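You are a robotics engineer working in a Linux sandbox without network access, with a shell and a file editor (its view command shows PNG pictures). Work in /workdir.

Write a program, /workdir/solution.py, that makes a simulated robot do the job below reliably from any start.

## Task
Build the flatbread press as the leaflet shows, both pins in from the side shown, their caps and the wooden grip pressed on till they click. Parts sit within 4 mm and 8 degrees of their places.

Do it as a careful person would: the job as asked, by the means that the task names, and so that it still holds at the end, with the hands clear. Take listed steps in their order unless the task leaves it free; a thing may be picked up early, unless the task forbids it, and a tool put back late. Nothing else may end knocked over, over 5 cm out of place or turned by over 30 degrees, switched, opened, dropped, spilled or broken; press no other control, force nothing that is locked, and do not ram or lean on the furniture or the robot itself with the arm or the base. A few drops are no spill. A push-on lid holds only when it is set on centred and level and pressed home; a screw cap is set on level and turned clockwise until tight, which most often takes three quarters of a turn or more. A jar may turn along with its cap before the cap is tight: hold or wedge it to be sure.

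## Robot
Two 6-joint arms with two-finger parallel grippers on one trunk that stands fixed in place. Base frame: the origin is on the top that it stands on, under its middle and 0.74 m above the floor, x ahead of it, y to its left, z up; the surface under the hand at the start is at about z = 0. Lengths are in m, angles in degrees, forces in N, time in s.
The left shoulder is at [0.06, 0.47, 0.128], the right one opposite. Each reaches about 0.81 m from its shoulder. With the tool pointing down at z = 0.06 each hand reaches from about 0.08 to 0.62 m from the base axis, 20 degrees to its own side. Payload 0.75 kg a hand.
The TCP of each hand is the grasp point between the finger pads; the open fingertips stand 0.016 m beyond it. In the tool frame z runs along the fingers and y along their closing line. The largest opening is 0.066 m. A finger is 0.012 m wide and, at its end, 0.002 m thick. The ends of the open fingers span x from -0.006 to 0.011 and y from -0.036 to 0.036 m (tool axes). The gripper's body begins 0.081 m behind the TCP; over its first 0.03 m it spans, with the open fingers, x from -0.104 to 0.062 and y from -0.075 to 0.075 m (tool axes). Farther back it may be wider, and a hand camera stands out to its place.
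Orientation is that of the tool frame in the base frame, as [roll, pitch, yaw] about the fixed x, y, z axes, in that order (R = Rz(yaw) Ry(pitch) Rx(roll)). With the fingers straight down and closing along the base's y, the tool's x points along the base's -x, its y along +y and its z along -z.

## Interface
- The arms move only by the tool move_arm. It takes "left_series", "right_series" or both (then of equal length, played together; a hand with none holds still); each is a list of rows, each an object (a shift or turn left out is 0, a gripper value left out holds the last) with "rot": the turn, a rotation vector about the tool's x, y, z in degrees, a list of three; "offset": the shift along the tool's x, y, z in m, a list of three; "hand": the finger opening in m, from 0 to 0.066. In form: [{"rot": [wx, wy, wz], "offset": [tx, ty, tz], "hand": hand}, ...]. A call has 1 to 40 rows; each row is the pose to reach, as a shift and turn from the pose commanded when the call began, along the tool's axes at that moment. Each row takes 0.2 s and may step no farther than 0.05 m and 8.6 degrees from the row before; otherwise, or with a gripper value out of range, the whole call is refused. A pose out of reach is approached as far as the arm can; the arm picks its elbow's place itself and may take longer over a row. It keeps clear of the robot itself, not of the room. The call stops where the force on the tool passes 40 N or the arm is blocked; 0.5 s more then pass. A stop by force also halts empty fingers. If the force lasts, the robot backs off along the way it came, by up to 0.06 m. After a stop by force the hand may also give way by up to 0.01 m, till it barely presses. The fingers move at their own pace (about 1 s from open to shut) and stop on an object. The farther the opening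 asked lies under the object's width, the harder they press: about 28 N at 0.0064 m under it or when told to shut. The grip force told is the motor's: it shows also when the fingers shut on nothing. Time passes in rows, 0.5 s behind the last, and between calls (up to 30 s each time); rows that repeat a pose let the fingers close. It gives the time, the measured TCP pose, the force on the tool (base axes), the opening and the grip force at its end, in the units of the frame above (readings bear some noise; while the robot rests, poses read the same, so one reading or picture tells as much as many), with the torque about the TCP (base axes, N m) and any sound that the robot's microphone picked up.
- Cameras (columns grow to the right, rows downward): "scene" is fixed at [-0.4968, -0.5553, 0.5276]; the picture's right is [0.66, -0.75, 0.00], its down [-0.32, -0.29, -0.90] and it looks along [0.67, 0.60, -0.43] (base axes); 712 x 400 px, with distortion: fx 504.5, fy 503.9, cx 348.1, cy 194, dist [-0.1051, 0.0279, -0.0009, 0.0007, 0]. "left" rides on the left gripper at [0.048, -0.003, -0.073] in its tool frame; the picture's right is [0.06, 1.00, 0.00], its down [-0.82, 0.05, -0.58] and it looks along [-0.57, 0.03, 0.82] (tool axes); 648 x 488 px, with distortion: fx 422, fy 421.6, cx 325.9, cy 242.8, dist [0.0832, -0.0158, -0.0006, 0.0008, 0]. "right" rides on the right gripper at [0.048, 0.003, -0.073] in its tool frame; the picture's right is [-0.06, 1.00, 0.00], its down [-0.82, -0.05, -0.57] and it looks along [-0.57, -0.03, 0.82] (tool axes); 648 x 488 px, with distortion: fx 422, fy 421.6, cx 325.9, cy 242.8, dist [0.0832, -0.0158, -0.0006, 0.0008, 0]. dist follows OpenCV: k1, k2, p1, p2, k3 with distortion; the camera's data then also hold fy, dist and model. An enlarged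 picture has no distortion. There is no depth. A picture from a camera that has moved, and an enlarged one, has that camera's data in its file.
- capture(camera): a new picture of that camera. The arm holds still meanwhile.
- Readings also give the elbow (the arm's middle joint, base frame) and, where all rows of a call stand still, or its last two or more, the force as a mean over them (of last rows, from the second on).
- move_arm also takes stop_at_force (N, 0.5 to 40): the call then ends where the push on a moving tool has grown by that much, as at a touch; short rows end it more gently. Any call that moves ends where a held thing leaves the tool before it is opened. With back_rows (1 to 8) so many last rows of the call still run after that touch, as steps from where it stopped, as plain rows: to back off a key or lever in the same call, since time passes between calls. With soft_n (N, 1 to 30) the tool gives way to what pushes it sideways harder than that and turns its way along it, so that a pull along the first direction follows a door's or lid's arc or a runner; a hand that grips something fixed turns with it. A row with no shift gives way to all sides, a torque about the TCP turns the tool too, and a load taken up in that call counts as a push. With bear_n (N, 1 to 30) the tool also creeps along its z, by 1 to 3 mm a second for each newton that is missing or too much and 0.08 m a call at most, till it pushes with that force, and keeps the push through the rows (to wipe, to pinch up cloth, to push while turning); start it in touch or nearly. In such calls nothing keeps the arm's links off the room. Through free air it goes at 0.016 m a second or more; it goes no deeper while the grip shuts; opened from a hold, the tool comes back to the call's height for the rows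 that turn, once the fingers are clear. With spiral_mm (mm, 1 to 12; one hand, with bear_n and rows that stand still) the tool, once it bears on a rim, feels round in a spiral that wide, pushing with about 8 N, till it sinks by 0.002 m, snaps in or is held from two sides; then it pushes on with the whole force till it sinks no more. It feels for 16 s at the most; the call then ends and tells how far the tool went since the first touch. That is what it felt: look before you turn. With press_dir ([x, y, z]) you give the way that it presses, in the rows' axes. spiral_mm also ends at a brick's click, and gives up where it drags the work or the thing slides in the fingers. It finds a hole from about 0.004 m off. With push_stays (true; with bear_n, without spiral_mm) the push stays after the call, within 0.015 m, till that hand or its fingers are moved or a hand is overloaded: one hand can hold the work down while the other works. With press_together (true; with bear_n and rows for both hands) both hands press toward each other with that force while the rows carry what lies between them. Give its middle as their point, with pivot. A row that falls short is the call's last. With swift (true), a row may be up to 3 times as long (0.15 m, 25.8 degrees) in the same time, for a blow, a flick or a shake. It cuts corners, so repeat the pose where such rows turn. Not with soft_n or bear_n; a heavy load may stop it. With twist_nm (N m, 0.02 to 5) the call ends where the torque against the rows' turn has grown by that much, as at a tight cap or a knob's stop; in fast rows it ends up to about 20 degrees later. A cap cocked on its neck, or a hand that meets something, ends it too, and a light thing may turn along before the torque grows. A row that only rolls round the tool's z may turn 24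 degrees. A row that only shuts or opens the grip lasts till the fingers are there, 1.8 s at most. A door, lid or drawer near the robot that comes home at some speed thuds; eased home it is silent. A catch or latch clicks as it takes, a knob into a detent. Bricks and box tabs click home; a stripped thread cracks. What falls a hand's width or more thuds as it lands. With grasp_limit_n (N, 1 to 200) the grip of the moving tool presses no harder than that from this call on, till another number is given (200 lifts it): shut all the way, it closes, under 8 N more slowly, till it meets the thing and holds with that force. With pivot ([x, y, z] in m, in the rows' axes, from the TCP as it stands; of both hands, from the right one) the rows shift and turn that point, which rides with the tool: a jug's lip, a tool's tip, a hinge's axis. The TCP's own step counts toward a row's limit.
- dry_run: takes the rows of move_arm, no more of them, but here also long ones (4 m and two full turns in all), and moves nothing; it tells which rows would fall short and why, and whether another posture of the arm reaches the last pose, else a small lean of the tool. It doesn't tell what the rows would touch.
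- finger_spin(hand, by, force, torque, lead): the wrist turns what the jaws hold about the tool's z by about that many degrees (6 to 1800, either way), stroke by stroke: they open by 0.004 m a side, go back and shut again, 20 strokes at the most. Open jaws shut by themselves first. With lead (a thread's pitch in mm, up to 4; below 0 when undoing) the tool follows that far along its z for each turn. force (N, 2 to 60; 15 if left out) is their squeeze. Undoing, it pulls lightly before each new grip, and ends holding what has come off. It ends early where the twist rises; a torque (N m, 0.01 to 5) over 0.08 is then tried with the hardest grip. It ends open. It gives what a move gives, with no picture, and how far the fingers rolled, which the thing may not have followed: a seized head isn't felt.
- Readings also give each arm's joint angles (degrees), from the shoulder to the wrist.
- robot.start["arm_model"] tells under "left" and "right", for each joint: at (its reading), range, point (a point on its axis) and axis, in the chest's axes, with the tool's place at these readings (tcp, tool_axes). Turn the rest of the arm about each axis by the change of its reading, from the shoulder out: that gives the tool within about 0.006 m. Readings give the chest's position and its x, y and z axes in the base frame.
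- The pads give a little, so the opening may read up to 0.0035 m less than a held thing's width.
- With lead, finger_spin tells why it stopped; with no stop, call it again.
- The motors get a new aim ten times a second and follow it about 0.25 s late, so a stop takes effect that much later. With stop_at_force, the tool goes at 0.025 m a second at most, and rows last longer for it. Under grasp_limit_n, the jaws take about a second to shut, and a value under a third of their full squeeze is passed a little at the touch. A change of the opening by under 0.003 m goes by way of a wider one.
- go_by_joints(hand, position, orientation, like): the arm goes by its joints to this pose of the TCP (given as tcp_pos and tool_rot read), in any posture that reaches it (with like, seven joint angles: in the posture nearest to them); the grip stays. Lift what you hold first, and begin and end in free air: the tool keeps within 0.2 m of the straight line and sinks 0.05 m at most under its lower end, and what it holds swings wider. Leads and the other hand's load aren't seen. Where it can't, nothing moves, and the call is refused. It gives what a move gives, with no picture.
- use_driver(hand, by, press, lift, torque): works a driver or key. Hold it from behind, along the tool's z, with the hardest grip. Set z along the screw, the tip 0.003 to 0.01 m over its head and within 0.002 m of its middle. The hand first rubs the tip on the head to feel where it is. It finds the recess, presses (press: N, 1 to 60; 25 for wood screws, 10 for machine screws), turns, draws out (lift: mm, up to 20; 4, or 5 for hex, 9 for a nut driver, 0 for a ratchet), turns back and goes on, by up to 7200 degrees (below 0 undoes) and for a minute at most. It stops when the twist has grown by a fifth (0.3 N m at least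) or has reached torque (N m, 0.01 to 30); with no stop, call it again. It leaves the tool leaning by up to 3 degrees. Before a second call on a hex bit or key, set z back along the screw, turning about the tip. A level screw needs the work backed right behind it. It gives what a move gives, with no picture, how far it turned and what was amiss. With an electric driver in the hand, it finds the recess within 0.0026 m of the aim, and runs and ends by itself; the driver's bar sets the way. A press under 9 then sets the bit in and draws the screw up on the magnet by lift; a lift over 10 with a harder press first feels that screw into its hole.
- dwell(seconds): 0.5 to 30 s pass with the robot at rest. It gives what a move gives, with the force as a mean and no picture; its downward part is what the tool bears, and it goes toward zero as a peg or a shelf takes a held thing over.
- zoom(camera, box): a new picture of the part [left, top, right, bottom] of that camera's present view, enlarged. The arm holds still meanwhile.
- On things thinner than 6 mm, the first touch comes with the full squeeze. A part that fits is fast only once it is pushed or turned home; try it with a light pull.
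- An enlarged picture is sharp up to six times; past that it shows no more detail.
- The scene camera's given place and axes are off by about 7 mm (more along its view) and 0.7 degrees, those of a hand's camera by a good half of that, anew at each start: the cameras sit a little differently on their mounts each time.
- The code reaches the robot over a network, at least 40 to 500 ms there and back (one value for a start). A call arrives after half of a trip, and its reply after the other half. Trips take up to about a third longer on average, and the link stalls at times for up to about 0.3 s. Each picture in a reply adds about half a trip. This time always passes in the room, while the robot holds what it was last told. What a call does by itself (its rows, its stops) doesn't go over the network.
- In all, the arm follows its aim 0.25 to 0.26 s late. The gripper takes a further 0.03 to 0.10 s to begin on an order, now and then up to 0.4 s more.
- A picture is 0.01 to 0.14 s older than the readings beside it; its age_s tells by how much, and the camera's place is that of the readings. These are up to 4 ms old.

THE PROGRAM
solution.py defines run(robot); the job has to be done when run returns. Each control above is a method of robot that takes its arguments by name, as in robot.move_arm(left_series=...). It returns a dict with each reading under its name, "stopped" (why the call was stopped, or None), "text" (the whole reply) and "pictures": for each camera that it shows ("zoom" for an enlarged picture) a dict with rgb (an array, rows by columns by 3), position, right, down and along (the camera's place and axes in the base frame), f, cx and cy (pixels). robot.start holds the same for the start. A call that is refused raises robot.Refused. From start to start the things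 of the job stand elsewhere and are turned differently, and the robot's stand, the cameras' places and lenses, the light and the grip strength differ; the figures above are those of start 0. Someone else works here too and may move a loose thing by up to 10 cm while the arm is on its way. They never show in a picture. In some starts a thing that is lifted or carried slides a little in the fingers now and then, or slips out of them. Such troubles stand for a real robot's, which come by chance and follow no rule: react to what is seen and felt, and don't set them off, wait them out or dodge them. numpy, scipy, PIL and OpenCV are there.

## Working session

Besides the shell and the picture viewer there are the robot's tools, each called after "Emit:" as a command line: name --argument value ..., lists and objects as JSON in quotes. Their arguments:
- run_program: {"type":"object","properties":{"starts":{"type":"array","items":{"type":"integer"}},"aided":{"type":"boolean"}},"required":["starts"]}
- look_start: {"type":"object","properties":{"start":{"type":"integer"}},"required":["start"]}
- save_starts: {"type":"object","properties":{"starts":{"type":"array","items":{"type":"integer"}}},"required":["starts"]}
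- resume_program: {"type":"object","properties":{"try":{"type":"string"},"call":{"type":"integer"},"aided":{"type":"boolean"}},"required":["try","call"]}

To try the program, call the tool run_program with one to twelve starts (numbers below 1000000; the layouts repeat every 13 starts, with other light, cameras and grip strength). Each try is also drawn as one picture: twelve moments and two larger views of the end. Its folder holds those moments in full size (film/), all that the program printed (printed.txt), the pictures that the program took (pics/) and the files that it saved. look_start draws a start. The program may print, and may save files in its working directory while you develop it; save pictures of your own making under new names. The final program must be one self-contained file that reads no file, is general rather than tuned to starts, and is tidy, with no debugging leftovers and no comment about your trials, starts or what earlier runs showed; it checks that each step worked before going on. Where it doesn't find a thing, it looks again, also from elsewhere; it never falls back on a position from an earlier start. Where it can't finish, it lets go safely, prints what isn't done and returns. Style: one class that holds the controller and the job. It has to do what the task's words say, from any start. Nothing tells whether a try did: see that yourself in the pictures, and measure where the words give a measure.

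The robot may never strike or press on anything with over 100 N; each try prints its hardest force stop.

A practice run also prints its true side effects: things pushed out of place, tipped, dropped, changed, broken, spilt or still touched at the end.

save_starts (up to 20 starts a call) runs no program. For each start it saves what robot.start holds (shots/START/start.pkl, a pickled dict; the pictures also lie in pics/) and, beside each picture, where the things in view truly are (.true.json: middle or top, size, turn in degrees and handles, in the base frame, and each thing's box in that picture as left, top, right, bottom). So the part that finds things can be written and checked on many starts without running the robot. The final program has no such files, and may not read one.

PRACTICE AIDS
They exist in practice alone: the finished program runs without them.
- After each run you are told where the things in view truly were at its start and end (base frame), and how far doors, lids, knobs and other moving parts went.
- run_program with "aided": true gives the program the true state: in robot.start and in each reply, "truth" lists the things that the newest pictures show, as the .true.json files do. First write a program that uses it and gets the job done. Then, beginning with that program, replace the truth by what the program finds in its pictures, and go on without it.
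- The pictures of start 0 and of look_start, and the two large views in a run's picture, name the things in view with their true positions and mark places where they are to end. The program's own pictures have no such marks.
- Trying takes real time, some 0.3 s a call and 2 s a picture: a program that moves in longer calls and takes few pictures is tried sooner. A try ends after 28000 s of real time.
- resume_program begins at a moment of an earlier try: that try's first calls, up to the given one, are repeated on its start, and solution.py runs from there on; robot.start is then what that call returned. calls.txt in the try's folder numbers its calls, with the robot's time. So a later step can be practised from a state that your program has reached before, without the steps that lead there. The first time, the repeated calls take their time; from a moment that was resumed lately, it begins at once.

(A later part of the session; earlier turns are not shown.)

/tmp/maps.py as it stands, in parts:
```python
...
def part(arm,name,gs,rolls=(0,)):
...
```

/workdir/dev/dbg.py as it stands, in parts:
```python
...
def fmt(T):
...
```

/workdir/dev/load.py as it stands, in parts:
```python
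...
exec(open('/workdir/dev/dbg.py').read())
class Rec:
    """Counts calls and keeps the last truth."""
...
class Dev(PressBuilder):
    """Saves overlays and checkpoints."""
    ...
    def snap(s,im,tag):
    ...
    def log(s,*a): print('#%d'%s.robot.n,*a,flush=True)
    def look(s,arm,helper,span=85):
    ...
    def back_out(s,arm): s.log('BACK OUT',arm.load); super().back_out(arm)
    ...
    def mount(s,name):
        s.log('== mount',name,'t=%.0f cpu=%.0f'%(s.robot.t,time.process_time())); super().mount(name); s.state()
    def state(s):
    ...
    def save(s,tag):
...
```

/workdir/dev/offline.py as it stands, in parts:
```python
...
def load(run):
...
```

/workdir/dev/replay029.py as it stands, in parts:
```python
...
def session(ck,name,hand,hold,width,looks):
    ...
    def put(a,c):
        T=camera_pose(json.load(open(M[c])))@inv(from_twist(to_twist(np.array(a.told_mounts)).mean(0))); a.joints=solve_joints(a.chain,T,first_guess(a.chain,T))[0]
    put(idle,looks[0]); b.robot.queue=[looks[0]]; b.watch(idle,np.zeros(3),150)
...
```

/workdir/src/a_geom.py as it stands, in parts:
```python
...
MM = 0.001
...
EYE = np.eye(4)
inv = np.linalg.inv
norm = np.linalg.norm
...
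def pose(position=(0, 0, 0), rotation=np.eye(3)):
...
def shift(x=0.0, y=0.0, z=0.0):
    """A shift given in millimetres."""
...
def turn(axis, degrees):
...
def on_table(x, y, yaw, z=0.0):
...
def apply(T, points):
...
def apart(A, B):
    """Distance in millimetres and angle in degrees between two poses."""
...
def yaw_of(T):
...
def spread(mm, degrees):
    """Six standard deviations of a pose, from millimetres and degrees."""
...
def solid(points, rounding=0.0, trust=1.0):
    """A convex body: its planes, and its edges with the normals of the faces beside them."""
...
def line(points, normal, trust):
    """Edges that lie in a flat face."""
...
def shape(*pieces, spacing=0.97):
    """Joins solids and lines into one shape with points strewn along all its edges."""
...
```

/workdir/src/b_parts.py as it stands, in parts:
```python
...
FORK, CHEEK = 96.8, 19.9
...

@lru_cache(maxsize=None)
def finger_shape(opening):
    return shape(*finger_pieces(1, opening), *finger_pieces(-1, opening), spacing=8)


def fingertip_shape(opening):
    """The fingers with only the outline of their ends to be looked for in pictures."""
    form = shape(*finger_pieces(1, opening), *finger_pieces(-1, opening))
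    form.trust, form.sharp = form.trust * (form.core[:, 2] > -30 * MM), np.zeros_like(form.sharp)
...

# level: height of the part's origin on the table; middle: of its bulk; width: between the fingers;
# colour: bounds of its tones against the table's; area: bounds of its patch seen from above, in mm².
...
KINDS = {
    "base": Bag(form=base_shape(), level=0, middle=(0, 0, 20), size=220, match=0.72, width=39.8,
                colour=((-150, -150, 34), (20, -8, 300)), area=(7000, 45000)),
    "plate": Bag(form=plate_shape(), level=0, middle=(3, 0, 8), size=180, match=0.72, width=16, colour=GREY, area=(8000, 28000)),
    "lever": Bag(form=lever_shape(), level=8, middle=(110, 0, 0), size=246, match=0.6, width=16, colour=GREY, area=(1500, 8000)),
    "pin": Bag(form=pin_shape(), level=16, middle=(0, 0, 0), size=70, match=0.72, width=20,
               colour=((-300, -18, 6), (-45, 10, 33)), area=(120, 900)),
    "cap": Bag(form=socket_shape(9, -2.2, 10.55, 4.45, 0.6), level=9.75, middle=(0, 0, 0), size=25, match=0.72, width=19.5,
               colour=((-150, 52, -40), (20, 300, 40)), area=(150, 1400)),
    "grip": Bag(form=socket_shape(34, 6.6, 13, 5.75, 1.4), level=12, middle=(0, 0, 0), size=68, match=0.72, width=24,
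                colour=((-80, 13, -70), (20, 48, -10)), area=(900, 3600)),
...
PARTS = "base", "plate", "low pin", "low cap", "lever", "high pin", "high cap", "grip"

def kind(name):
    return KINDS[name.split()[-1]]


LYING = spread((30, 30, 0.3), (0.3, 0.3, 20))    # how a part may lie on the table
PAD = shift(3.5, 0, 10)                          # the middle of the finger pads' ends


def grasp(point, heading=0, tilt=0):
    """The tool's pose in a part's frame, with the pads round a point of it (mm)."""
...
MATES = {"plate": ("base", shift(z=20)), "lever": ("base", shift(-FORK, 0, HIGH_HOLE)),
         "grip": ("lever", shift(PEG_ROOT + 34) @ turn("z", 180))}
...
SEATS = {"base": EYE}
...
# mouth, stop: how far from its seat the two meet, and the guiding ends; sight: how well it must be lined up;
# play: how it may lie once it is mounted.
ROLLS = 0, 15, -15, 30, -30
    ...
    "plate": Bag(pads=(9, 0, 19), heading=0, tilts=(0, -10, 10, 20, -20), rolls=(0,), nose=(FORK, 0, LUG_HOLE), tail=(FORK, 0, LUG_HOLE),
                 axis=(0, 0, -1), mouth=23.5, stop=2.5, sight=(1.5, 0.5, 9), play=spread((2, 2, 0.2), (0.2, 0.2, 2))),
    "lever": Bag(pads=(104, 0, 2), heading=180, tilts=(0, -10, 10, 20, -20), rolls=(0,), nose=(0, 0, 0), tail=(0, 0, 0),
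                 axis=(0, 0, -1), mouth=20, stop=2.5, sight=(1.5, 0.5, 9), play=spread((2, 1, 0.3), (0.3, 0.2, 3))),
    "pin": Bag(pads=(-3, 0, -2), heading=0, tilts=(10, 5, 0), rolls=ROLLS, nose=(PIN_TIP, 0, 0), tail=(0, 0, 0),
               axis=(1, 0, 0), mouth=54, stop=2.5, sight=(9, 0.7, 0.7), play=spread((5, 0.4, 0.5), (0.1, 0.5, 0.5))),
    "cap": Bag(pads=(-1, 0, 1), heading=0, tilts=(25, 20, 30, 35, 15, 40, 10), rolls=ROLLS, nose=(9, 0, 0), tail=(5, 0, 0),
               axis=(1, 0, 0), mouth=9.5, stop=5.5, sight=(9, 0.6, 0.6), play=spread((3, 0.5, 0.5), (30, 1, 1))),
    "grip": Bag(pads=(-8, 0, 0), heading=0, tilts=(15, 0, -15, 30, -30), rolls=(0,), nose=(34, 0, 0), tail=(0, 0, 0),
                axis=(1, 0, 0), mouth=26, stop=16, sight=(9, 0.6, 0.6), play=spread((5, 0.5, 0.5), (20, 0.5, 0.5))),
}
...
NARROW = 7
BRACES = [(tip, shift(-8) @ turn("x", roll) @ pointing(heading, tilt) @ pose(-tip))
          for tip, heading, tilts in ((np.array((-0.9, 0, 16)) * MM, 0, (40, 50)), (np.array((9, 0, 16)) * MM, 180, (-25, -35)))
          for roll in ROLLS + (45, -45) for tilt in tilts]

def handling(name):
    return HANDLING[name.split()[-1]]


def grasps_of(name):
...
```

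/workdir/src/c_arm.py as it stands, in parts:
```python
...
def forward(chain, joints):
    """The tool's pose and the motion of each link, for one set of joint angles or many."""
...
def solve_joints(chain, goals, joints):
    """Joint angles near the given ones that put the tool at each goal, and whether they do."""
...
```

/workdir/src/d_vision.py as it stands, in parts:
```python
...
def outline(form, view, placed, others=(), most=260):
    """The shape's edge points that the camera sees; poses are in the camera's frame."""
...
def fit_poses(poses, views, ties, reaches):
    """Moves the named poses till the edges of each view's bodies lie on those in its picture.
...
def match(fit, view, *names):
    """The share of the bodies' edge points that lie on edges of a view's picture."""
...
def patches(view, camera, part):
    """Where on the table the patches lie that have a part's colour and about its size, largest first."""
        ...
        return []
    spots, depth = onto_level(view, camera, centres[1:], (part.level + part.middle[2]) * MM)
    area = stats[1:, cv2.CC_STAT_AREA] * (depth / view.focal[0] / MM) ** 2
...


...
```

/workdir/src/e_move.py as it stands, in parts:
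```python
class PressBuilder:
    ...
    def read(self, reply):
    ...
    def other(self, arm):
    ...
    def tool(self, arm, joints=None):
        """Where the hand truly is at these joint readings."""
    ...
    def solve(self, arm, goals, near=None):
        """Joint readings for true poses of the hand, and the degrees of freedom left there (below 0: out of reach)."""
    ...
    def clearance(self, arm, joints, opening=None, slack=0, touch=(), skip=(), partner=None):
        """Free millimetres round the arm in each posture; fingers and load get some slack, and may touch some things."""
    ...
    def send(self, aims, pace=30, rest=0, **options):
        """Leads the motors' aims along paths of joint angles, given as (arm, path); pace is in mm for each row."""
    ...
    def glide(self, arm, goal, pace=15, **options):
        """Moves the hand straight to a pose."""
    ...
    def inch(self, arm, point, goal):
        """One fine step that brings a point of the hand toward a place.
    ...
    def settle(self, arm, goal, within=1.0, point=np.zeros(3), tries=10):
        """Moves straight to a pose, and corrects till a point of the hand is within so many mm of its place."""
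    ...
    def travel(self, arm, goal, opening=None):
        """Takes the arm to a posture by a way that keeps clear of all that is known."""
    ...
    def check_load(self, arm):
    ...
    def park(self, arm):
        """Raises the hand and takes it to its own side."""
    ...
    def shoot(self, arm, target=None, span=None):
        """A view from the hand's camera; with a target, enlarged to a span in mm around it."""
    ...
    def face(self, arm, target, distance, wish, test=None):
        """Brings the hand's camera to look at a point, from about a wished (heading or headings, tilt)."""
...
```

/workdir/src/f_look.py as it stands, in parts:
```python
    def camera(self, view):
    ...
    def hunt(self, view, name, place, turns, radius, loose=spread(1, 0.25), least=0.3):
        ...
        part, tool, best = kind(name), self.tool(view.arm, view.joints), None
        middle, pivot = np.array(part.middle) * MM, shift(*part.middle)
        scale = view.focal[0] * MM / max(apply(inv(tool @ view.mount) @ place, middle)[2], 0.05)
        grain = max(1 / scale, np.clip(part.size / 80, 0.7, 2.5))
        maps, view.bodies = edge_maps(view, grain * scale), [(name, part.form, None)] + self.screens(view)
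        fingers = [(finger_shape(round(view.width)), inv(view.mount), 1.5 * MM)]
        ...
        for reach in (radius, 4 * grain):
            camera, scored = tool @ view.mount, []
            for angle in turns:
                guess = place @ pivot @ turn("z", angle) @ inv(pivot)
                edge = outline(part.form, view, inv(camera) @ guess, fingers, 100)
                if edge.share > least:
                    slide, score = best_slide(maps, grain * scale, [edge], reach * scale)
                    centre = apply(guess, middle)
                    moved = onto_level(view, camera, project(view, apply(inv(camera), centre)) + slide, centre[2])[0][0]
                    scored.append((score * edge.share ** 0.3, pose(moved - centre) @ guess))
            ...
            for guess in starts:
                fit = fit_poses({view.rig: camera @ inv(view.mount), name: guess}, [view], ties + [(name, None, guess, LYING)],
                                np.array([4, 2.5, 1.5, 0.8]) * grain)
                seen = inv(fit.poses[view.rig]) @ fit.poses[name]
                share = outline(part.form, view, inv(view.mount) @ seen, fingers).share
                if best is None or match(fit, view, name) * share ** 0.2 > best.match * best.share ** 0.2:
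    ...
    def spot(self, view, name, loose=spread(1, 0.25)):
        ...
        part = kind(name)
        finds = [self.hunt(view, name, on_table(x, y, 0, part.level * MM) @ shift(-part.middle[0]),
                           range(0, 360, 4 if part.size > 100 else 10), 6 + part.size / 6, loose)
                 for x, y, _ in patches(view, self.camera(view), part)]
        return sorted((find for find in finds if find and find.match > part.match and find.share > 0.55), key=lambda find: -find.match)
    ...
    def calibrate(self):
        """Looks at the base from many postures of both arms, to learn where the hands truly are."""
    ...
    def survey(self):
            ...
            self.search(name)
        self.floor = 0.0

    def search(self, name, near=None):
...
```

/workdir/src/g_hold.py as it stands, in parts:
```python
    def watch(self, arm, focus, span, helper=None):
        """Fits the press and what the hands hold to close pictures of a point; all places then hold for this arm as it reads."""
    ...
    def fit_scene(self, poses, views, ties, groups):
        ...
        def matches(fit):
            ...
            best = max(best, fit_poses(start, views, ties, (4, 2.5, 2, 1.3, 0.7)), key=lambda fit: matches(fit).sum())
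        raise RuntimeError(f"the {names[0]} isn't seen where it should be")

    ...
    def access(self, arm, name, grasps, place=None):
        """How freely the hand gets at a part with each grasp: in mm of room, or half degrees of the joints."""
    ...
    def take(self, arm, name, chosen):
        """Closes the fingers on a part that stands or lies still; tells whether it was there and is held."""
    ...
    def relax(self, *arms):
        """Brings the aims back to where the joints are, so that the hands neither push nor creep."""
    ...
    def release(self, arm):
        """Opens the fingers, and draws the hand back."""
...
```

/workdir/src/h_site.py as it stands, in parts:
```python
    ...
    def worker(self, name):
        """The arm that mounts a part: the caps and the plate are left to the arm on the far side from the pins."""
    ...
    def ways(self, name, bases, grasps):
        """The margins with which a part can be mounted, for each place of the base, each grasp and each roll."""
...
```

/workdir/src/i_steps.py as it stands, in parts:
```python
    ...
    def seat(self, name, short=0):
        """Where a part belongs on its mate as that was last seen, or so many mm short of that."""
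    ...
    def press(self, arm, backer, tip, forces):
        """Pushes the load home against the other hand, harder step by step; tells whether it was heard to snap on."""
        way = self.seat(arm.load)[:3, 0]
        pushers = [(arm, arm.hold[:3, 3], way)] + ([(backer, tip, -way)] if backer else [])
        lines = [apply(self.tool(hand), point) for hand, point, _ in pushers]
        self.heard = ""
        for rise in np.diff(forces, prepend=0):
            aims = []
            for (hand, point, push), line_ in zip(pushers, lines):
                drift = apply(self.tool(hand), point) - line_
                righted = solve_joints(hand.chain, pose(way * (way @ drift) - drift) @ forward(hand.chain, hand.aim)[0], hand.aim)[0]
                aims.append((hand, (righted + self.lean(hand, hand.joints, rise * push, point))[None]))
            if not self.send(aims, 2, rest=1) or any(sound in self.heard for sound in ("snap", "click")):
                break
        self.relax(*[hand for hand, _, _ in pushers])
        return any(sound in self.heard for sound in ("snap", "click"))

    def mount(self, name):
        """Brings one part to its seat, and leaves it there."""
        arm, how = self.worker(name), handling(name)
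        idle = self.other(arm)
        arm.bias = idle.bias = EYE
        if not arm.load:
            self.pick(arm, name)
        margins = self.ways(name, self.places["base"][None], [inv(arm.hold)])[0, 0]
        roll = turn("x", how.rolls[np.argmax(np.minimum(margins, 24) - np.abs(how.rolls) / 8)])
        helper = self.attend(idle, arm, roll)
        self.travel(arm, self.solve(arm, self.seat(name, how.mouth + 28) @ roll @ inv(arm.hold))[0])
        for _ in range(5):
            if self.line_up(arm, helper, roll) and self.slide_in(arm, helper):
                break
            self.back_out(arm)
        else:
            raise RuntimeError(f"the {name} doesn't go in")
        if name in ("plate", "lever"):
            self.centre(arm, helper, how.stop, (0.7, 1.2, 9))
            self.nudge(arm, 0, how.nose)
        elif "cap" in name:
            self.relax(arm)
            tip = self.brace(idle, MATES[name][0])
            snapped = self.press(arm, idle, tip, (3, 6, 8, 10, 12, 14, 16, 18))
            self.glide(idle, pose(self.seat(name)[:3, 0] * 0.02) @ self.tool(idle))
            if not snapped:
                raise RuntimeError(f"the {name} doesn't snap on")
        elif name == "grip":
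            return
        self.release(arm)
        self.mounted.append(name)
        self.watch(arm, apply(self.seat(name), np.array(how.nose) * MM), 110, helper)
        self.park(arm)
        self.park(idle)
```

View /tmp/m.png

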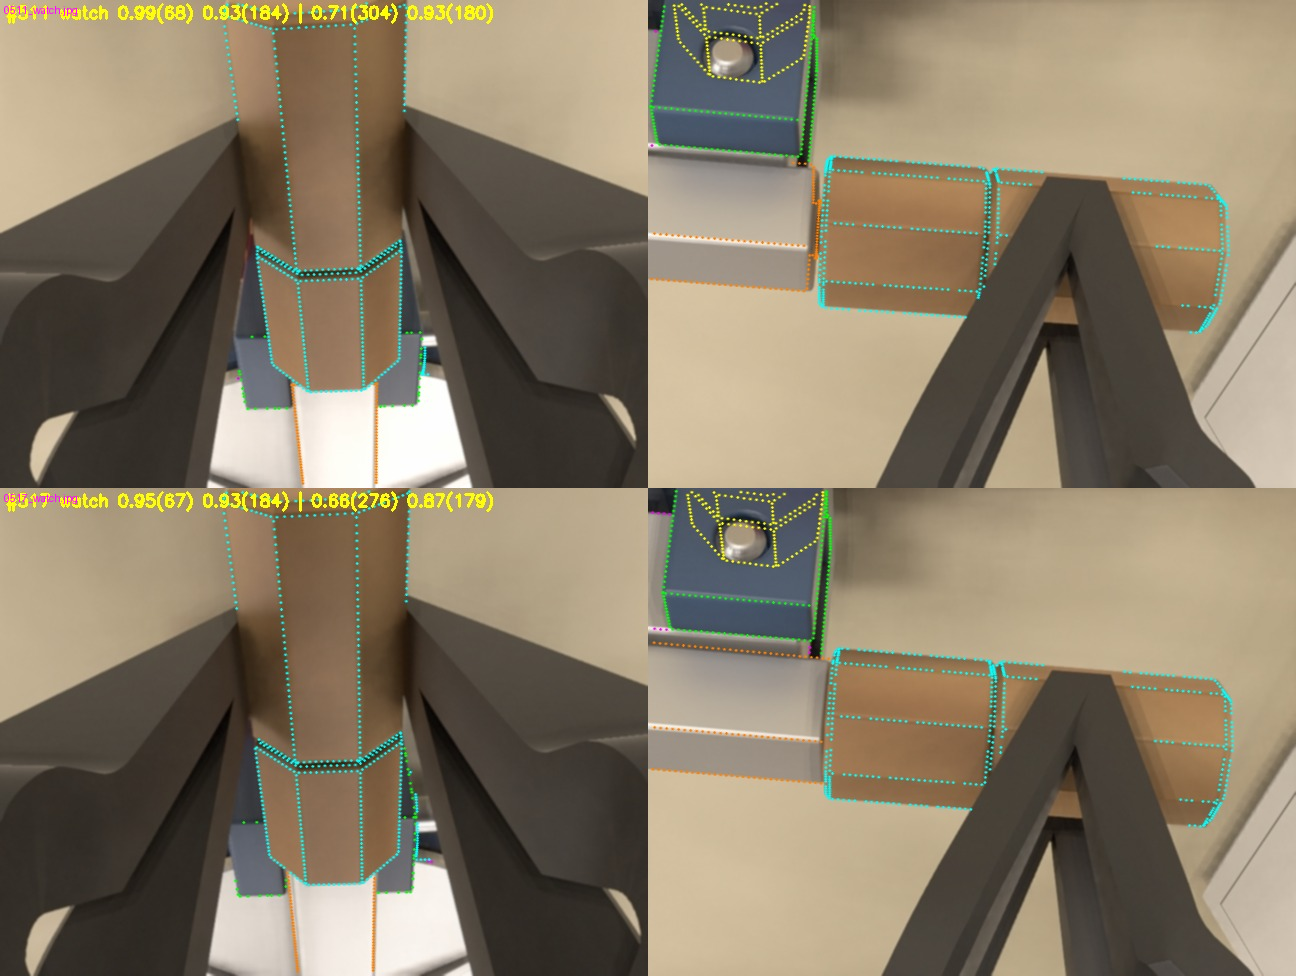

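```bash
cd /workdir; python3 - <<'E'
p='src/b_parts.py'; s=open(p).read()
s=s.replace("axis=(1, 0, 0), mouth=26, stop=16,","axis=(1, 0, 0), mouth=26, stop=3.5,")
s=s.replace("# play: how it may lie once it is mounted.","# play: how it may lie once it is mounted; fit: how far its nose may then be off its seat.")
s=s.replace("play=spread((2, 2, 0.2), (0.2, 0.2, 2)))","fit=(1.6, 2, 1.5),\n                 play=spread((2, 2, 0.2), (0.2, 0.2, 2)))")
s=s.replace("play=spread((2, 1, 0.3), (0.3, 0.2, 3)))","fit=(1.6, 2, 1.5),\n                 play=spread((2, 1, 0.3), (0.3, 0.2, 3)))")
s=s.replace("play=spread((5, 0.4, 0.5), (0.1, 0.5, 0.5)))","fit=(4.5, 3, 3),\n               play=spread((5, 0.4, 0.5), (0.1, 0.5, 0.5)))")
s=s.replace("play=spread((3, 0.5, 0.5), (30, 1, 1)))","fit=(3.5, 3, 3),\n               play=spread((3, 0.5, 0.5), (30, 1, 1)))")
s=s.replace("play=spread((5, 0.5, 0.5), (20, 0.5, 0.5)))","fit=(3, 3, 3),\n                play=spread((5, 0.5, 0.5), (20, 0.5, 0.5)))")
open(p,'w').write(s)

p='src/e_move.py'; s=open(p).read()
s=s.replace("""self.views, self.table, self.mounted, self.lost, self.heard = [], None, [], {}, \"\"""","""self.views, self.table, self.mounted, self.snapped = [], None, [], False
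        self.homes, self.lost = {}, {}           # where parts were picked up, and near where missing ones were last""")
s=s.replace("""        self.time = reply["t"]
        self.heard += "".join(line for line in reply["text"].splitlines() if line.startswith("heard"))
""","""        for sound in re.findall("snap|click|pop", "".join(re.findall("^heard.*", reply["text"], re.M))):
            self.snapped = sound != "pop"
""")
s=s.replace(", joints=arm.joints, time=self.time)",")")
s=s.replace("""            self.lost[name] = apply(self.tool(arm), PAD[:3, 3]) * (1, 1, 0)
""","""            self.lost[name] = apply(self.tool(arm) @ arm.hold, np.array(kind(name).middle) * MM) * (1, 1, 0)
""")
open(p,'w').write(s)
p='src/a_geom.py'; s=open(p).read()
s=s.replace("from functools","import re\nfrom functools",1)
open(p,'w').write(s)

p='src/g_hold.py'; s=open(p).read()
s=s.replace('''    def watch(self, arm, focus, span, helper=None):
        """Fits the press and what the hands hold to close pictures of a point; all places then hold for this arm as it reads."""''','''    def watch(self, arm, focus, span, helper=None, subjects=()):
        """Fits the press and what the hands hold to close pictures of a point; all places then hold for this arm as it reads.

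        Mounted parts named as subjects are sought each on its own. Gives each part's counts of matched and of all edge points.
        """''')
s=s.replace("""for name in press], [press]""","""for name in press], [press] + [[name] for name in subjects]""")
s=s.replace("""        for hand in eyes:
            hand.bias""","""        for hand in eyes:
            hand.bias""")
s=s.replace("""                hand.hold = inv(fit.poses[hand.hand]) @ fit.poses[hand.load]
""","""                hand.hold = inv(fit.poses[hand.hand]) @ fit.poses[hand.load]
        return {name: sum(fit.counts[view.rig, name] for view in views) for name in press}
""")
s=s.replace("""        def matches(fit):
            return np.array([match(fit, view, *names) if sum(fit.counts[view.rig, name][1] for name in names) > 12 or view is views[0] else 0.85
                             for view, names in product(views, groups)])

        best = fit_poses(poses, views, ties, (4, 2.5, 1.3, 0.7))
        for attempt in range(12):
            if matches(best).min() > 0.83 - 0.022 * attempt:
                return best
            view, names = list(product(views, groups))[matches(best).argmin()]
""","""        def matches(fit):
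            counts = np.array([sum(fit.counts[view.rig, name] for name in names) for view, names in pairs])
            return (counts[:, 0] + 5) / (counts[:, 1] + 6)

        pairs, best = list(product(views, groups)), fit_poses(poses, views, ties, (4, 2.5, 1.3, 0.7))
        for attempt in range(12):
            if matches(best).min() > 0.83 - 0.022 * attempt:
                break
            view, names = pairs[matches(best).argmin()]
""")
s=s.replace("""        raise RuntimeError(f"the {names[0]} isn't seen where it should be")
""","""        for (_, names), share in zip(pairs, matches(best)):
            if share < 0.57 and names[0] not in self.mounted:
                raise RuntimeError(f"the {names[0]} isn't seen where it should be")
        return best
""")
s=s.replace("""            if hand.load and hand in eyes:
""","""            if hand.load and hand in eyes:
""")
s=s.replace('''    def lean(''','''    def put_back(self, arm):
        """Lays the load down where it was first picked up."""
        goal = self.homes[arm.load] @ inv(arm.hold)
        self.rise(arm, 25, 10)
        self.travel(arm, self.solve(arm, shift(z=45) @ goal)[0])
        for height in (12, 4, 1):
            self.settle(arm, shift(z=height) @ goal, 1.2, arm.hold[:3, 3], 5)
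        self.release(arm)

    def lean(''')
open(p,'w').write(s)

p='src/i_steps.py'; s=open(p).read()
s=s.replace("""                arm.origin = self.places.pop(name)
""","""                self.homes.setdefault(name, self.places.pop(name))
""")
s=s.replace("""np.array(how.nose) * MM), span, helper)
""","""np.array(how.nose) * MM), span, helper,
                   [mate for mate in self.mounted if mate == MATES[name][0]])
""")
a=s.index("    def brace(")
s=s[:a]+'''    def brace(self, arm, pin):
        """Sets the fingertips behind a pin's head, and pushes it in if it is far out; gives the point of the hand that bears on it."""
        def hand(k, short):
            return inv(arm.bias) @ self.seat(pin, short) @ BRACES[k][1]

        short = self.miss(pin, self.places[pin])[1]
        joints, free = self.solve(arm, np.array([hand(k, back) for back in (0, short + 25) for k in range(len(BRACES))]))
        room = np.minimum(2 * free, self.clearance(arm, joints, NARROW, 12, (pin,))).reshape(2, -1).min(0)
        k = np.argmax(np.minimum(room, 22) - 0.3 * np.arange(len(BRACES)))
        if room[k] < 5:
            raise RuntimeError(f"the {pin} can't be backed")
        tip = BRACES[k][0]
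        self.travel(arm, joints[len(BRACES) + k], NARROW)
        self.settle(arm, hand(k, short + 14), 2, tip)
        if self.other(arm).load:
            self.look(self.other(arm), arm, 110)
        else:
            self.watch(arm, self.places[pin][:3, 3], 110, None, [pin])
        short = self.miss(pin, self.places[pin])[1]
        for back in np.arange(1, short + 11, 3)[::-1]:
            self.inch(arm, tip, apply(hand(k, back + 1), tip))
        return tip

    def press(self, arm, forces, backer=None, tip=None):
        """Pushes the load home, against the other hand if one is given, harder step by step till it is heard to snap on."""
        way = self.seat(arm.load)[:3, 0]
        pushers = [(arm, arm.hold[:3, 3], way)] + ([(backer, tip, -way)] if backer else [])
        lines = [apply(self.tool(hand), point) for hand, point, _ in pushers]
        for rise in np.diff(forces, prepend=0):
            aims = []
            for (hand, point, push), line_ in zip(pushers, lines):
                drift = apply(self.tool(hand), point) - line_
                righted = solve_joints(hand.chain, pose(way * (way @ drift) - drift) @ forward(hand.chain, hand.aim)[0], hand.aim)[0]
                aims.append((hand, (righted + self.lean(hand, hand.joints, rise * push, point))[None]))
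            if self.snapped or not self.send(aims, 2, rest=1):
                break
        self.relax(*[hand for hand, _, _ in pushers])
        if backer:
            self.glide(backer, pose(way * 0.02) @ self.tool(backer))
        if not self.snapped:
            raise RuntimeError(f"the {arm.load} doesn't snap on")

    def swing(self):
        """How many mm the lever's free end lies beside the middle of the low fork."""
        return apply(inv(self.places["base"]) @ self.places["lever"], (2 * FORK * MM, 0, 0))[1] / MM

    def straighten(self, arm, helper):
        """Swings the lever to the middle of the press, by the grip that the hand holds."""
        for _ in range(8):
            self.look(arm, helper)
            if abs(self.swing()) < 0.6:
                break
            point = arm.hold[:3, 3]
            self.inch(arm, point, apply(self.tool(arm), point) - self.places["base"][:3, 1] * 1.2 * self.swing() * MM)
        self.relax(arm)

    def mount(self, name):
        """Brings one part to its seat, leaves it there, and checks it."""
        arm, how = self.worker(name), handling(name)
        idle = self.other(arm)
        self.pick(arm, name)
        arm.bias = idle.bias = EYE
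        margins = self.ways(name, self.places["base"][None], [inv(arm.hold)])[0, 0]
        roll = turn("x", how.rolls[np.argmax(np.minimum(margins, 24) - np.abs(how.rolls) / 8)])
        helper = self.attend(idle, arm, roll)
        self.travel(arm, self.solve(arm, self.seat(name, how.mouth + 28) @ roll @ inv(arm.hold))[0])
        self.snapped = False
        for _ in range(4):
            if self.line_up(arm, helper, roll) and (self.slide_in(arm, helper) or self.snapped):
                break
            self.back_out(arm)
        else:
            raise RuntimeError(f"the {name} doesn't go in")
        if name in ("plate", "lever"):
            self.centre(arm, helper, how.stop, (0.7, 1.2, 9))
            self.nudge(arm, 0, how.nose)
        elif "cap" in name:
            self.relax(arm)
            self.press(arm, (3, 6, 8, 10, 12, 14, 16, 18), idle, self.brace(idle, MATES[name][0]))
        elif name == "grip":
            self.press(arm, (1, 2, 3, 4, 5, 6, 8, 10, 12))
            self.straighten(arm, helper)
        self.release(arm)
        self.mounted.append(name)
        self.judge(self.watch(arm, apply(self.seat(name), np.array(how.tail) * MM), 110, helper, [name]), [name])
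        self.park(arm)
        self.park(idle)

    # ------------------------------------------------------------ checking and setting right

    def judge(self, counts, names):
        """Strikes those of the named parts off the mounted ones that the last pictures didn't show in their seats."""
        for name in names:
            hits, total = counts[name]
            if total > 15 and hits < 0.5 * total:
                self.lost[name] = self.places.pop(name)[:3, 3] * (1, 1, 0)
            elif (np.abs(self.miss(name, self.places[name])[0]) < handling(name).fit).all() or "pin" in name:
                continue
            self.mounted.remove(name)
            raise RuntimeError(f"the {name} isn't in its seat")

    def review(self):
        """Looks at the press anew from end to end, and sets right what has only shifted."""
        arm = self.worker("plate")
        before = self.places["base"]
        self.inspect(arm, "base")
        arm.bias = self.other(arm).bias = EYE
        for name in self.mounted:
            self.places[name] = self.places["base"] @ inv(before) @ self.places[name]
        for end, names in ((FORK + 15, ("grip", "low cap", "low pin")), (-FORK, ("high cap", "high pin"))):
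            names, focus = [name for name in names if name in self.mounted], apply(self.places["base"], (end * MM, 0, 0.05))
            if names and self.face(arm, focus, 0.2, (yaw_of(self.places["base"]) + np.array((0, 180)), -25)):
                self.judge(self.watch(arm, focus, 150, None, names), names)
        for pin in ("low pin", "high pin"):
            if pin in self.mounted and self.miss(pin, self.places[pin])[1] > handling(pin).fit[0]:
                self.park(arm)
                self.brace(self.worker(pin), pin)
                self.glide(self.worker(pin), pose(self.seat(pin)[:3, 0] * -0.02) @ self.tool(self.worker(pin)))
                self.watch(self.worker(pin), self.places[pin][:3, 3], 110, None, [pin])
                self.park(self.worker(pin))
        if "grip" in self.mounted and abs(self.swing()) > 2:
            self.park(arm)
            arm = self.worker("grip")
            grasps = grasps_of("grip")
            if self.take(arm, "grip", grasps[self.access(arm, "grip", grasps).argmax()]):
                self.mounted.remove("grip")
                self.snapped = True
                self.straighten(arm, None)
                self.release(arm)
                self.mounted.append("grip")
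        self.park(arm)

    def let_go(self):
        """Frees both hands without harm to the parts, and parks them."""
        for arm in sorted(self.arms, key=lambda arm: bool(arm.load)):
            name = arm.load
            if name and arm.width < kind(name).width - 7:
                self.check_load(arm)
            if name == "base" or name and self.snapped:
                self.release(arm)
                self.mounted += [name] * (name != "base")
            elif name:
                error, short = self.miss(name, self.tool(arm) @ arm.hold)
                if norm(error) < handling(name).mouth + 10:
                    self.back_out(arm)
                self.put_back(arm)
            elif self.clearance(arm, arm.joints)[0] < 15:
                self.glide(arm, self.tool(arm) @ shift(z=-35))
            self.park(arm)

    def build(self):
        """Does the whole job; after a mishap it frees the hands, looks at everything anew and goes on from there."""
        shaken, done = False, False
        for _ in range(10):
            try:
                if shaken:
                    self.let_go()
                if self.floor:
                    self.calibrate()
                    self.survey()
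                elif shaken:
                    self.review()
                for name in PARTS:
                    if name not in self.places:
                        self.search(name, self.lost.get(name))
                if not self.mounted:
                    self.set_base()
                for name in PARTS[1:]:
                    if name not in self.mounted:
                        self.snapped = False
                        self.mount(name)
                        if "pin" in name and self.miss(name, self.places[name])[1] > handling(name).fit[0]:
                            self.review()
                self.review()
                done = True
                break
            except (RuntimeError, np.linalg.LinAlgError, self.robot.Refused) as trouble:
                print(f"Trouble: {trouble}.")
                shaken = True
        if done:
            print("The press is built.")
            return
        try:
            self.let_go()
        except (RuntimeError, self.robot.Refused) as trouble:
            print(f"Trouble: {trouble}.")
        print("Not done:", ", ".join(name for name in PARTS[1:] if name not in self.mounted) or "the last check")
'''
open(p,'w').write(s)

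p='dev/load.py'; s=open(p).read()
s=s.replace("def press(s,arm,backer,tip,forces):\n        r=super().press(arm,backer,tip,forces); s.log('press',r); return r","def press(s,arm,*a):\n        s.log('press',s.miss(arm.load,s.tool(arm)@arm.hold)[0].round(1)); super().press(arm,*a)")
s=s.replace("""super().mount(name); s.state()""","""super().mount(name); s.state()
    def judge(s,counts,names):
        s.log('judge',*['%s %.2f(%d) %s'%(n,counts[n][0]/max(1,counts[n][1]),counts[n][1],s.miss(n,s.places[n])[0].round(1)) for n in names],'swing %.1f'%s.swing() if 'lever' in s.mounted else ''); super().judge(counts,names)
    def let_go(s):
        import traceback; s.log('LET GO',[a.load for a in s.arms]); super().let_go()
    def review(s): s.log('review'); super().review()
    def search(s,name,near=None):
        known=name in s.places
        if not known: s.log('SEARCH',name,near)
        super().search(name,near)
        if not known: s.log(' found',name,fmt(s.places[name]))
    def gauge_joints(s,sights):
        r=super().gauge_joints(sights); s.log('gauge',len(sights),r.round(1)); return r
    def survey(s):
        s.log('survey t=%.0f cpu=%.0f'%(s.robot.t,time.process_time())); super().survey(); s.log(*['%s %s'%(n,fmt(T)) for n,T in s.places.items()]); s.save('survey')
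    def sites(s):
        r=super().sites(); s.log('sites',len(r[0]),r[1],'cpu=%.0f'%time.process_time()); return r
    def set_base(s): super().set_base(); s.save('site')
    def inspect(s,arm,name):
        T=s.places[name]; super().inspect(arm,name); d=apart(T,s.places[name])
        if d[0]>4: s.log('inspect',name,'moved %.0f mm %.0f deg'%d)
    def attend(s,*a):
        r=super().attend(*a)
        if r is None: s.log('NO HELPER')
        return r
    def build(s):
        import resource
        super().build(); s.log('end t=%.0f cpu=%.0f rss=%d'%(s.robot.t,time.process_time(),resource.getrusage(0).ru_maxrss/1024))""")
s=s.replace("""        except RuntimeError:
            s.snap(""","""        except RuntimeError:
            s.dump('scene',poses,views,ties,needed)
            s.snap(""")
s=s.replace("""    def hunt(s,""","""    def dump(s,tag,*args):
        import gzip
        os.makedirs('ov',exist_ok=True); pickle.dump(args,gzip.open('ov/%04d_%s.pkl.gz'%(s.robot.n,tag),'wb',1))
    def hunt(s,""")
open(p,'w').write(s)
E
grep -n "arm.origin\|self.heard\|self.time" src/*.py dev/load.py; sed -i "s/a.told_mounts)).mean(0)))/a.told_mounts)).mean(0)))/" dev/replay029.py; python3 dev/replay029.py lcap grip | sed -z 's/\n      cpu/ cpu/g' | cut -c1-170
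```

```text
== lcap
#242    look [-24.7   0.9   4.3] [-0.2 -0.4 -0.1] 0.94(158) 0.88(32) 0.98(132) | 0.86(410) 0.96(154) 0.90(123) cpu 0.9
#246    look [-22.2   0.3  -0.3] [ 0.1 -1.  -0.3] 0.97(171) 0.95(45) 0.97(132) | 0.87(408) 0.94(154) 0.93(111) cpu 0.4
#252    look [-11.3  -1.3   0.6] [ 0.9 -2.   0.7] 0.97(150) 1.00(24) 0.99(132) | 0.87(342) 0.95(93) 0.98(90) cpu 0.4
#257    look [-12.1  -0.5  -0.1] [ 1.  -2.1  1.1] 0.97(152) 1.00(24) 1.00(132) | 0.89(337) 0.98(85) 0.98(91) cpu 0.4
#260    look [-7.1 -0.9 -0.4] [ 1.  -2.3  1.2] 0.97(152) 1.00(24) 0.99(132) | 0.88(336) 1.00(84) 0.98(77) cpu 0.4
#263    look [-5.9  0.   0.3] [ 0.9 -1.8  0.9] 0.96(154) 1.00(25) 0.99(132) | 0.88(334) 0.99(84) 0.97(74) cpu 0.4
== grip
#605    look [-41.7   1.3  -1.8] [0.8 0.2 0.4] 0.83(406) 0.81(217) 0.97(183) | 0.93(385) 0.94(145) 0.89(155) cpu 2.5
#611    look [-29.4   1.4  -0.5] [0.7 0.1 0.5] 0.91(296) 0.93(155) 0.96(172) | 0.87(268) 0.85(168) 0.93(148) cpu 0.6
#614    look [-29.6   0.6  -0. ] [0.6 0.3 0.6] 0.89(309) 0.84(155) 0.97(174) | 0.87(260) 0.83(163) 0.94(148) cpu 0.6
#617    look [-25.1   0.4   0.7] [1.2 0.  0.5] 0.92(286) 0.91(142) 0.96(172) | 0.86(256) 0.83(163) 0.93(147) cpu 1.3
#621    look [-19.5   0.3  -0.3] [1.1 0.  0.5] 0.88(230) 0.84(126) 0.97(174) | 0.85(195) 0.87(102) 0.92(147) cpu 1.2
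#624    look [-16.8   0.4   0.2] [1.3 0.1 0.8] 0.80(215) 0.82(114) 0.96(178) | 0.88(178) 0.86(98) 0.93(149) cpu 2.8
```

```bash
cd /workdir; python3 - <<'E'
p='src/b_parts.py'; s=open(p).read()
s=s.replace("""LYING = spread((30, 30, 0.3), (0.3, 0.3, 20))    # how a part may lie on the table
""","")
s=s.replace("PAD = shift(3.5, 0, 10)                          # the","PAD = shift(3.5, 0, 10)    # the")
s=s.replace('''def kind(name):
    return KINDS[name.split()[-1]]
''','''def kind(name):
    return KINDS[name.split()[-1]]


def lying(place):
    """How freely a part that rests like this may lie elsewhere on its support."""
    upright = np.arange(3) == np.abs(place[2, :3]).argmax()
    return spread(np.where(upright, 0.3, 30), np.where(upright, 20, 0.3))
''')
s=s.replace("# level: height of the part's origin on the table;","# rests: the ways in which the part comes to rest on the table;")
s=s.replace("level=0,","rests=[EYE],").replace("level=8,","rests=[shift(z=8)],").replace("level=16,","rests=[shift(z=16), shift(z=10.7) @ turn(\"y\", 6.5)],")
s=s.replace("level=9.75,","rests=[shift(z=9.75)],").replace("level=12,","rests=[shift(z=12)],")
s=s.replace('''def handling(name):''','''@lru_cache(maxsize=None)
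def press_shape(mounted):
    """The base with the mounted parts in their seats."""
    return shape(*[solid(apply(SEATS[name], piece.points) / MM, piece.rounding / MM, piece.trust * (1 if name == "base" else 0.2))
                   for name in ("base", *mounted) for _, piece in kind(name).form.solids], spacing=2)


def handling(name):''')
open(p,'w').write(s)

p='src/d_vision.py'; s=open(p).read()
s=s.replace("(part.level + part.middle[2]) * MM)","part.rests[0][2, 3] + part.middle[2] * MM)")
open(p,'w').write(s)

p='src/f_look.py'; s=open(p).read()
s=s.replace("""        middle, pivot = np.array(part.middle) * MM, shift(*part.middle)
""","""        form, middle = press_shape(tuple(self.mounted)) if name == "base" and self.mounted else part.form, np.array(part.middle) * MM
""")
s=s.replace("[(name, part.form, None)] + self.screens","[(name, form, None)] + self.screens")
s=s.replace("""            camera, scored = tool @ view.mount, []
            for angle in turns:
                guess = place @ pivot @ turn("z", angle) @ inv(pivot)
                edge = outline(part.form,""","""            camera, centre, scored = tool @ view.mount, apply(place, middle), []
            for angle in turns:
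                guess = pose(centre) @ turn("z", angle) @ pose(-centre) @ place
                edge = outline(form,""")
s=s.replace("""                    centre = apply(guess, middle)
""","")
s=s.replace("(name, None, guess, LYING)","(name, None, guess, lying(guess))").replace("share = outline(part.form, view, inv(view.mount)","share = outline(form, view, inv(view.mount)")
s=s.replace("""        finds = [self.hunt(view, name, on_table(x, y, 0, part.level * MM) @ shift(-part.middle[0]),
                           range(0, 360, 4 if part.size > 100 else 10), 6 + part.size / 6, loose)
                 for x, y, _ in patches(view, self.camera(view), part)]""","""        spots = patches(view, self.camera(view), kind("plate") if name == "base" and self.mounted else part)
        finds = [self.hunt(view, name, on_table(x, y, 0) @ shift(-part.middle[0]) @ rest,
                           range(0, 360, 4 if part.size > 100 else 10), 6 + part.size / 6, loose)
                 for x, y, _ in spots for rest in part.rests[:None if name in self.homes else 1]]""")
s=s.replace("""        self.floor = 0.0
""","""        self.floor, self.views = 0.0, []
""")
open(p,'w').write(s)

p='src/i_steps.py'; s=open(p).read()
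s=s.replace("""        before = self.places["base"]
        self.inspect(arm, "base")""","""        self.inspect(arm, "base")""")
s=s.replace("""        for name in self.mounted:
            self.places[name] = self.places["base"] @ inv(before) @ self.places[name]
        for end, names in ((FORK + 15, ("grip", "low cap", "low pin")), (-FORK, ("high cap", "high pin"))):""","""        self.places.update({name: self.places["base"] @ SEATS[name] for name in self.mounted})
        for end, names in ((-FORK, ("high cap", "high pin", "lever")), (FORK + 15, ("grip", "low cap", "low pin", "lever", "plate"))):""")
s=s.replace("""                elif shaken:
                    self.review()
                for name in PARTS:
                    if name not in self.places:
                        self.search(name, self.lost.get(name))
                if not self.mounted:
                    self.set_base()""","""                for name in PARTS:
                    self.search(name, self.lost.get(name))
                if shaken:
                    self.review()
                if apart(self.places["plate"], self.places["base"])[0] > 60:
                    self.set_base()""")
s=s.replace("""        self.snapped = False
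        for _ in range(4):""","""        for _ in range(4):""")
open(p,'w').write(s)
E
cat > solution.py <<'E'
exec(open('/workdir/dev/load.py').read())
def run(robot):
    Dev(Rec(robot)).build()
E
cat > /tmp/t5.py <<'E'
exec(open('/workdir/dev/load.py').read())
t=time.time(); f=press_shape(PARTS[1:]); print(len(f.core),len(f.solids),time.time()-t)
E
python3 /tmp/t5.py; python3 -m pyflakes <(cat src/*.py) 2>&1 | head; grep -n "level\b" src/*.py | grep -v '"""' | cut -c1-140
```

```text
9404 21 0.22472834587097168
python3.13: No module named pyflakes
src/d_vision.py:38:def onto_level(view, camera, pixels, height):
src/d_vision.py:228:    spots, depth = onto_level(view, camera, centres[1:], part.rests[0][2, 3] + part.middle[2] * MM)
src/f_look.py:28:                    moved = onto_level(view, camera, project(view, apply(inv(camera), centre)) + slide, centre[2])[0][0]
```

```bash
cd /workdir; python3 - <<'E'
p='dev/load.py'; s=open(p).read()
s=s.replace("class Rec:","cv2.setNumThreads(1)\nclass Rec:")
s=s.replace("""    def hunt(s,""","""    def shoot(s,arm,*a):
        v=super().shoot(arm,*a); told=s.__dict__.setdefault('told',[])
        for t in (s.robot.truth or []) if not s.floor else []:
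            k={'press base':'base','press plate':'plate','press lever':'lever','hinge pin':'pin','pin cap':'cap','wooden grip':'grip'}.get(t['name'])
            if not k: continue
            mid={'base':(0,0,33),'plate':(15.4,0,13),'lever':(112.4,0,0),'pin':(27,0,0)}.get(k,(0,0,0)); c=np.array(t['centre'])
            mine=[T for n,T in s.places.items() if n.split()[-1]==k]+[s.tool(a)@a.hold for a in s.arms if a.load and a.load.split()[-1]==k]
            d=min([norm(apply(T,np.array(mid)*MM)-c) for T in mine]+[1])
            if d>0.012 and not any(k==k2 and norm(c-c2)<0.005 for k2,c2 in told): told.append((k,c)); s.log('TRUTH',k,'off %.0f'%(d/MM),{x:y for x,y in t.items() if x not in('name','box')})
        return v
    def hunt(s,""",1)
open(p,'w').write(s)
E
python3 -c "exec(open('/workdir/dev/load.py').read())"
```

```text
(no output)
```

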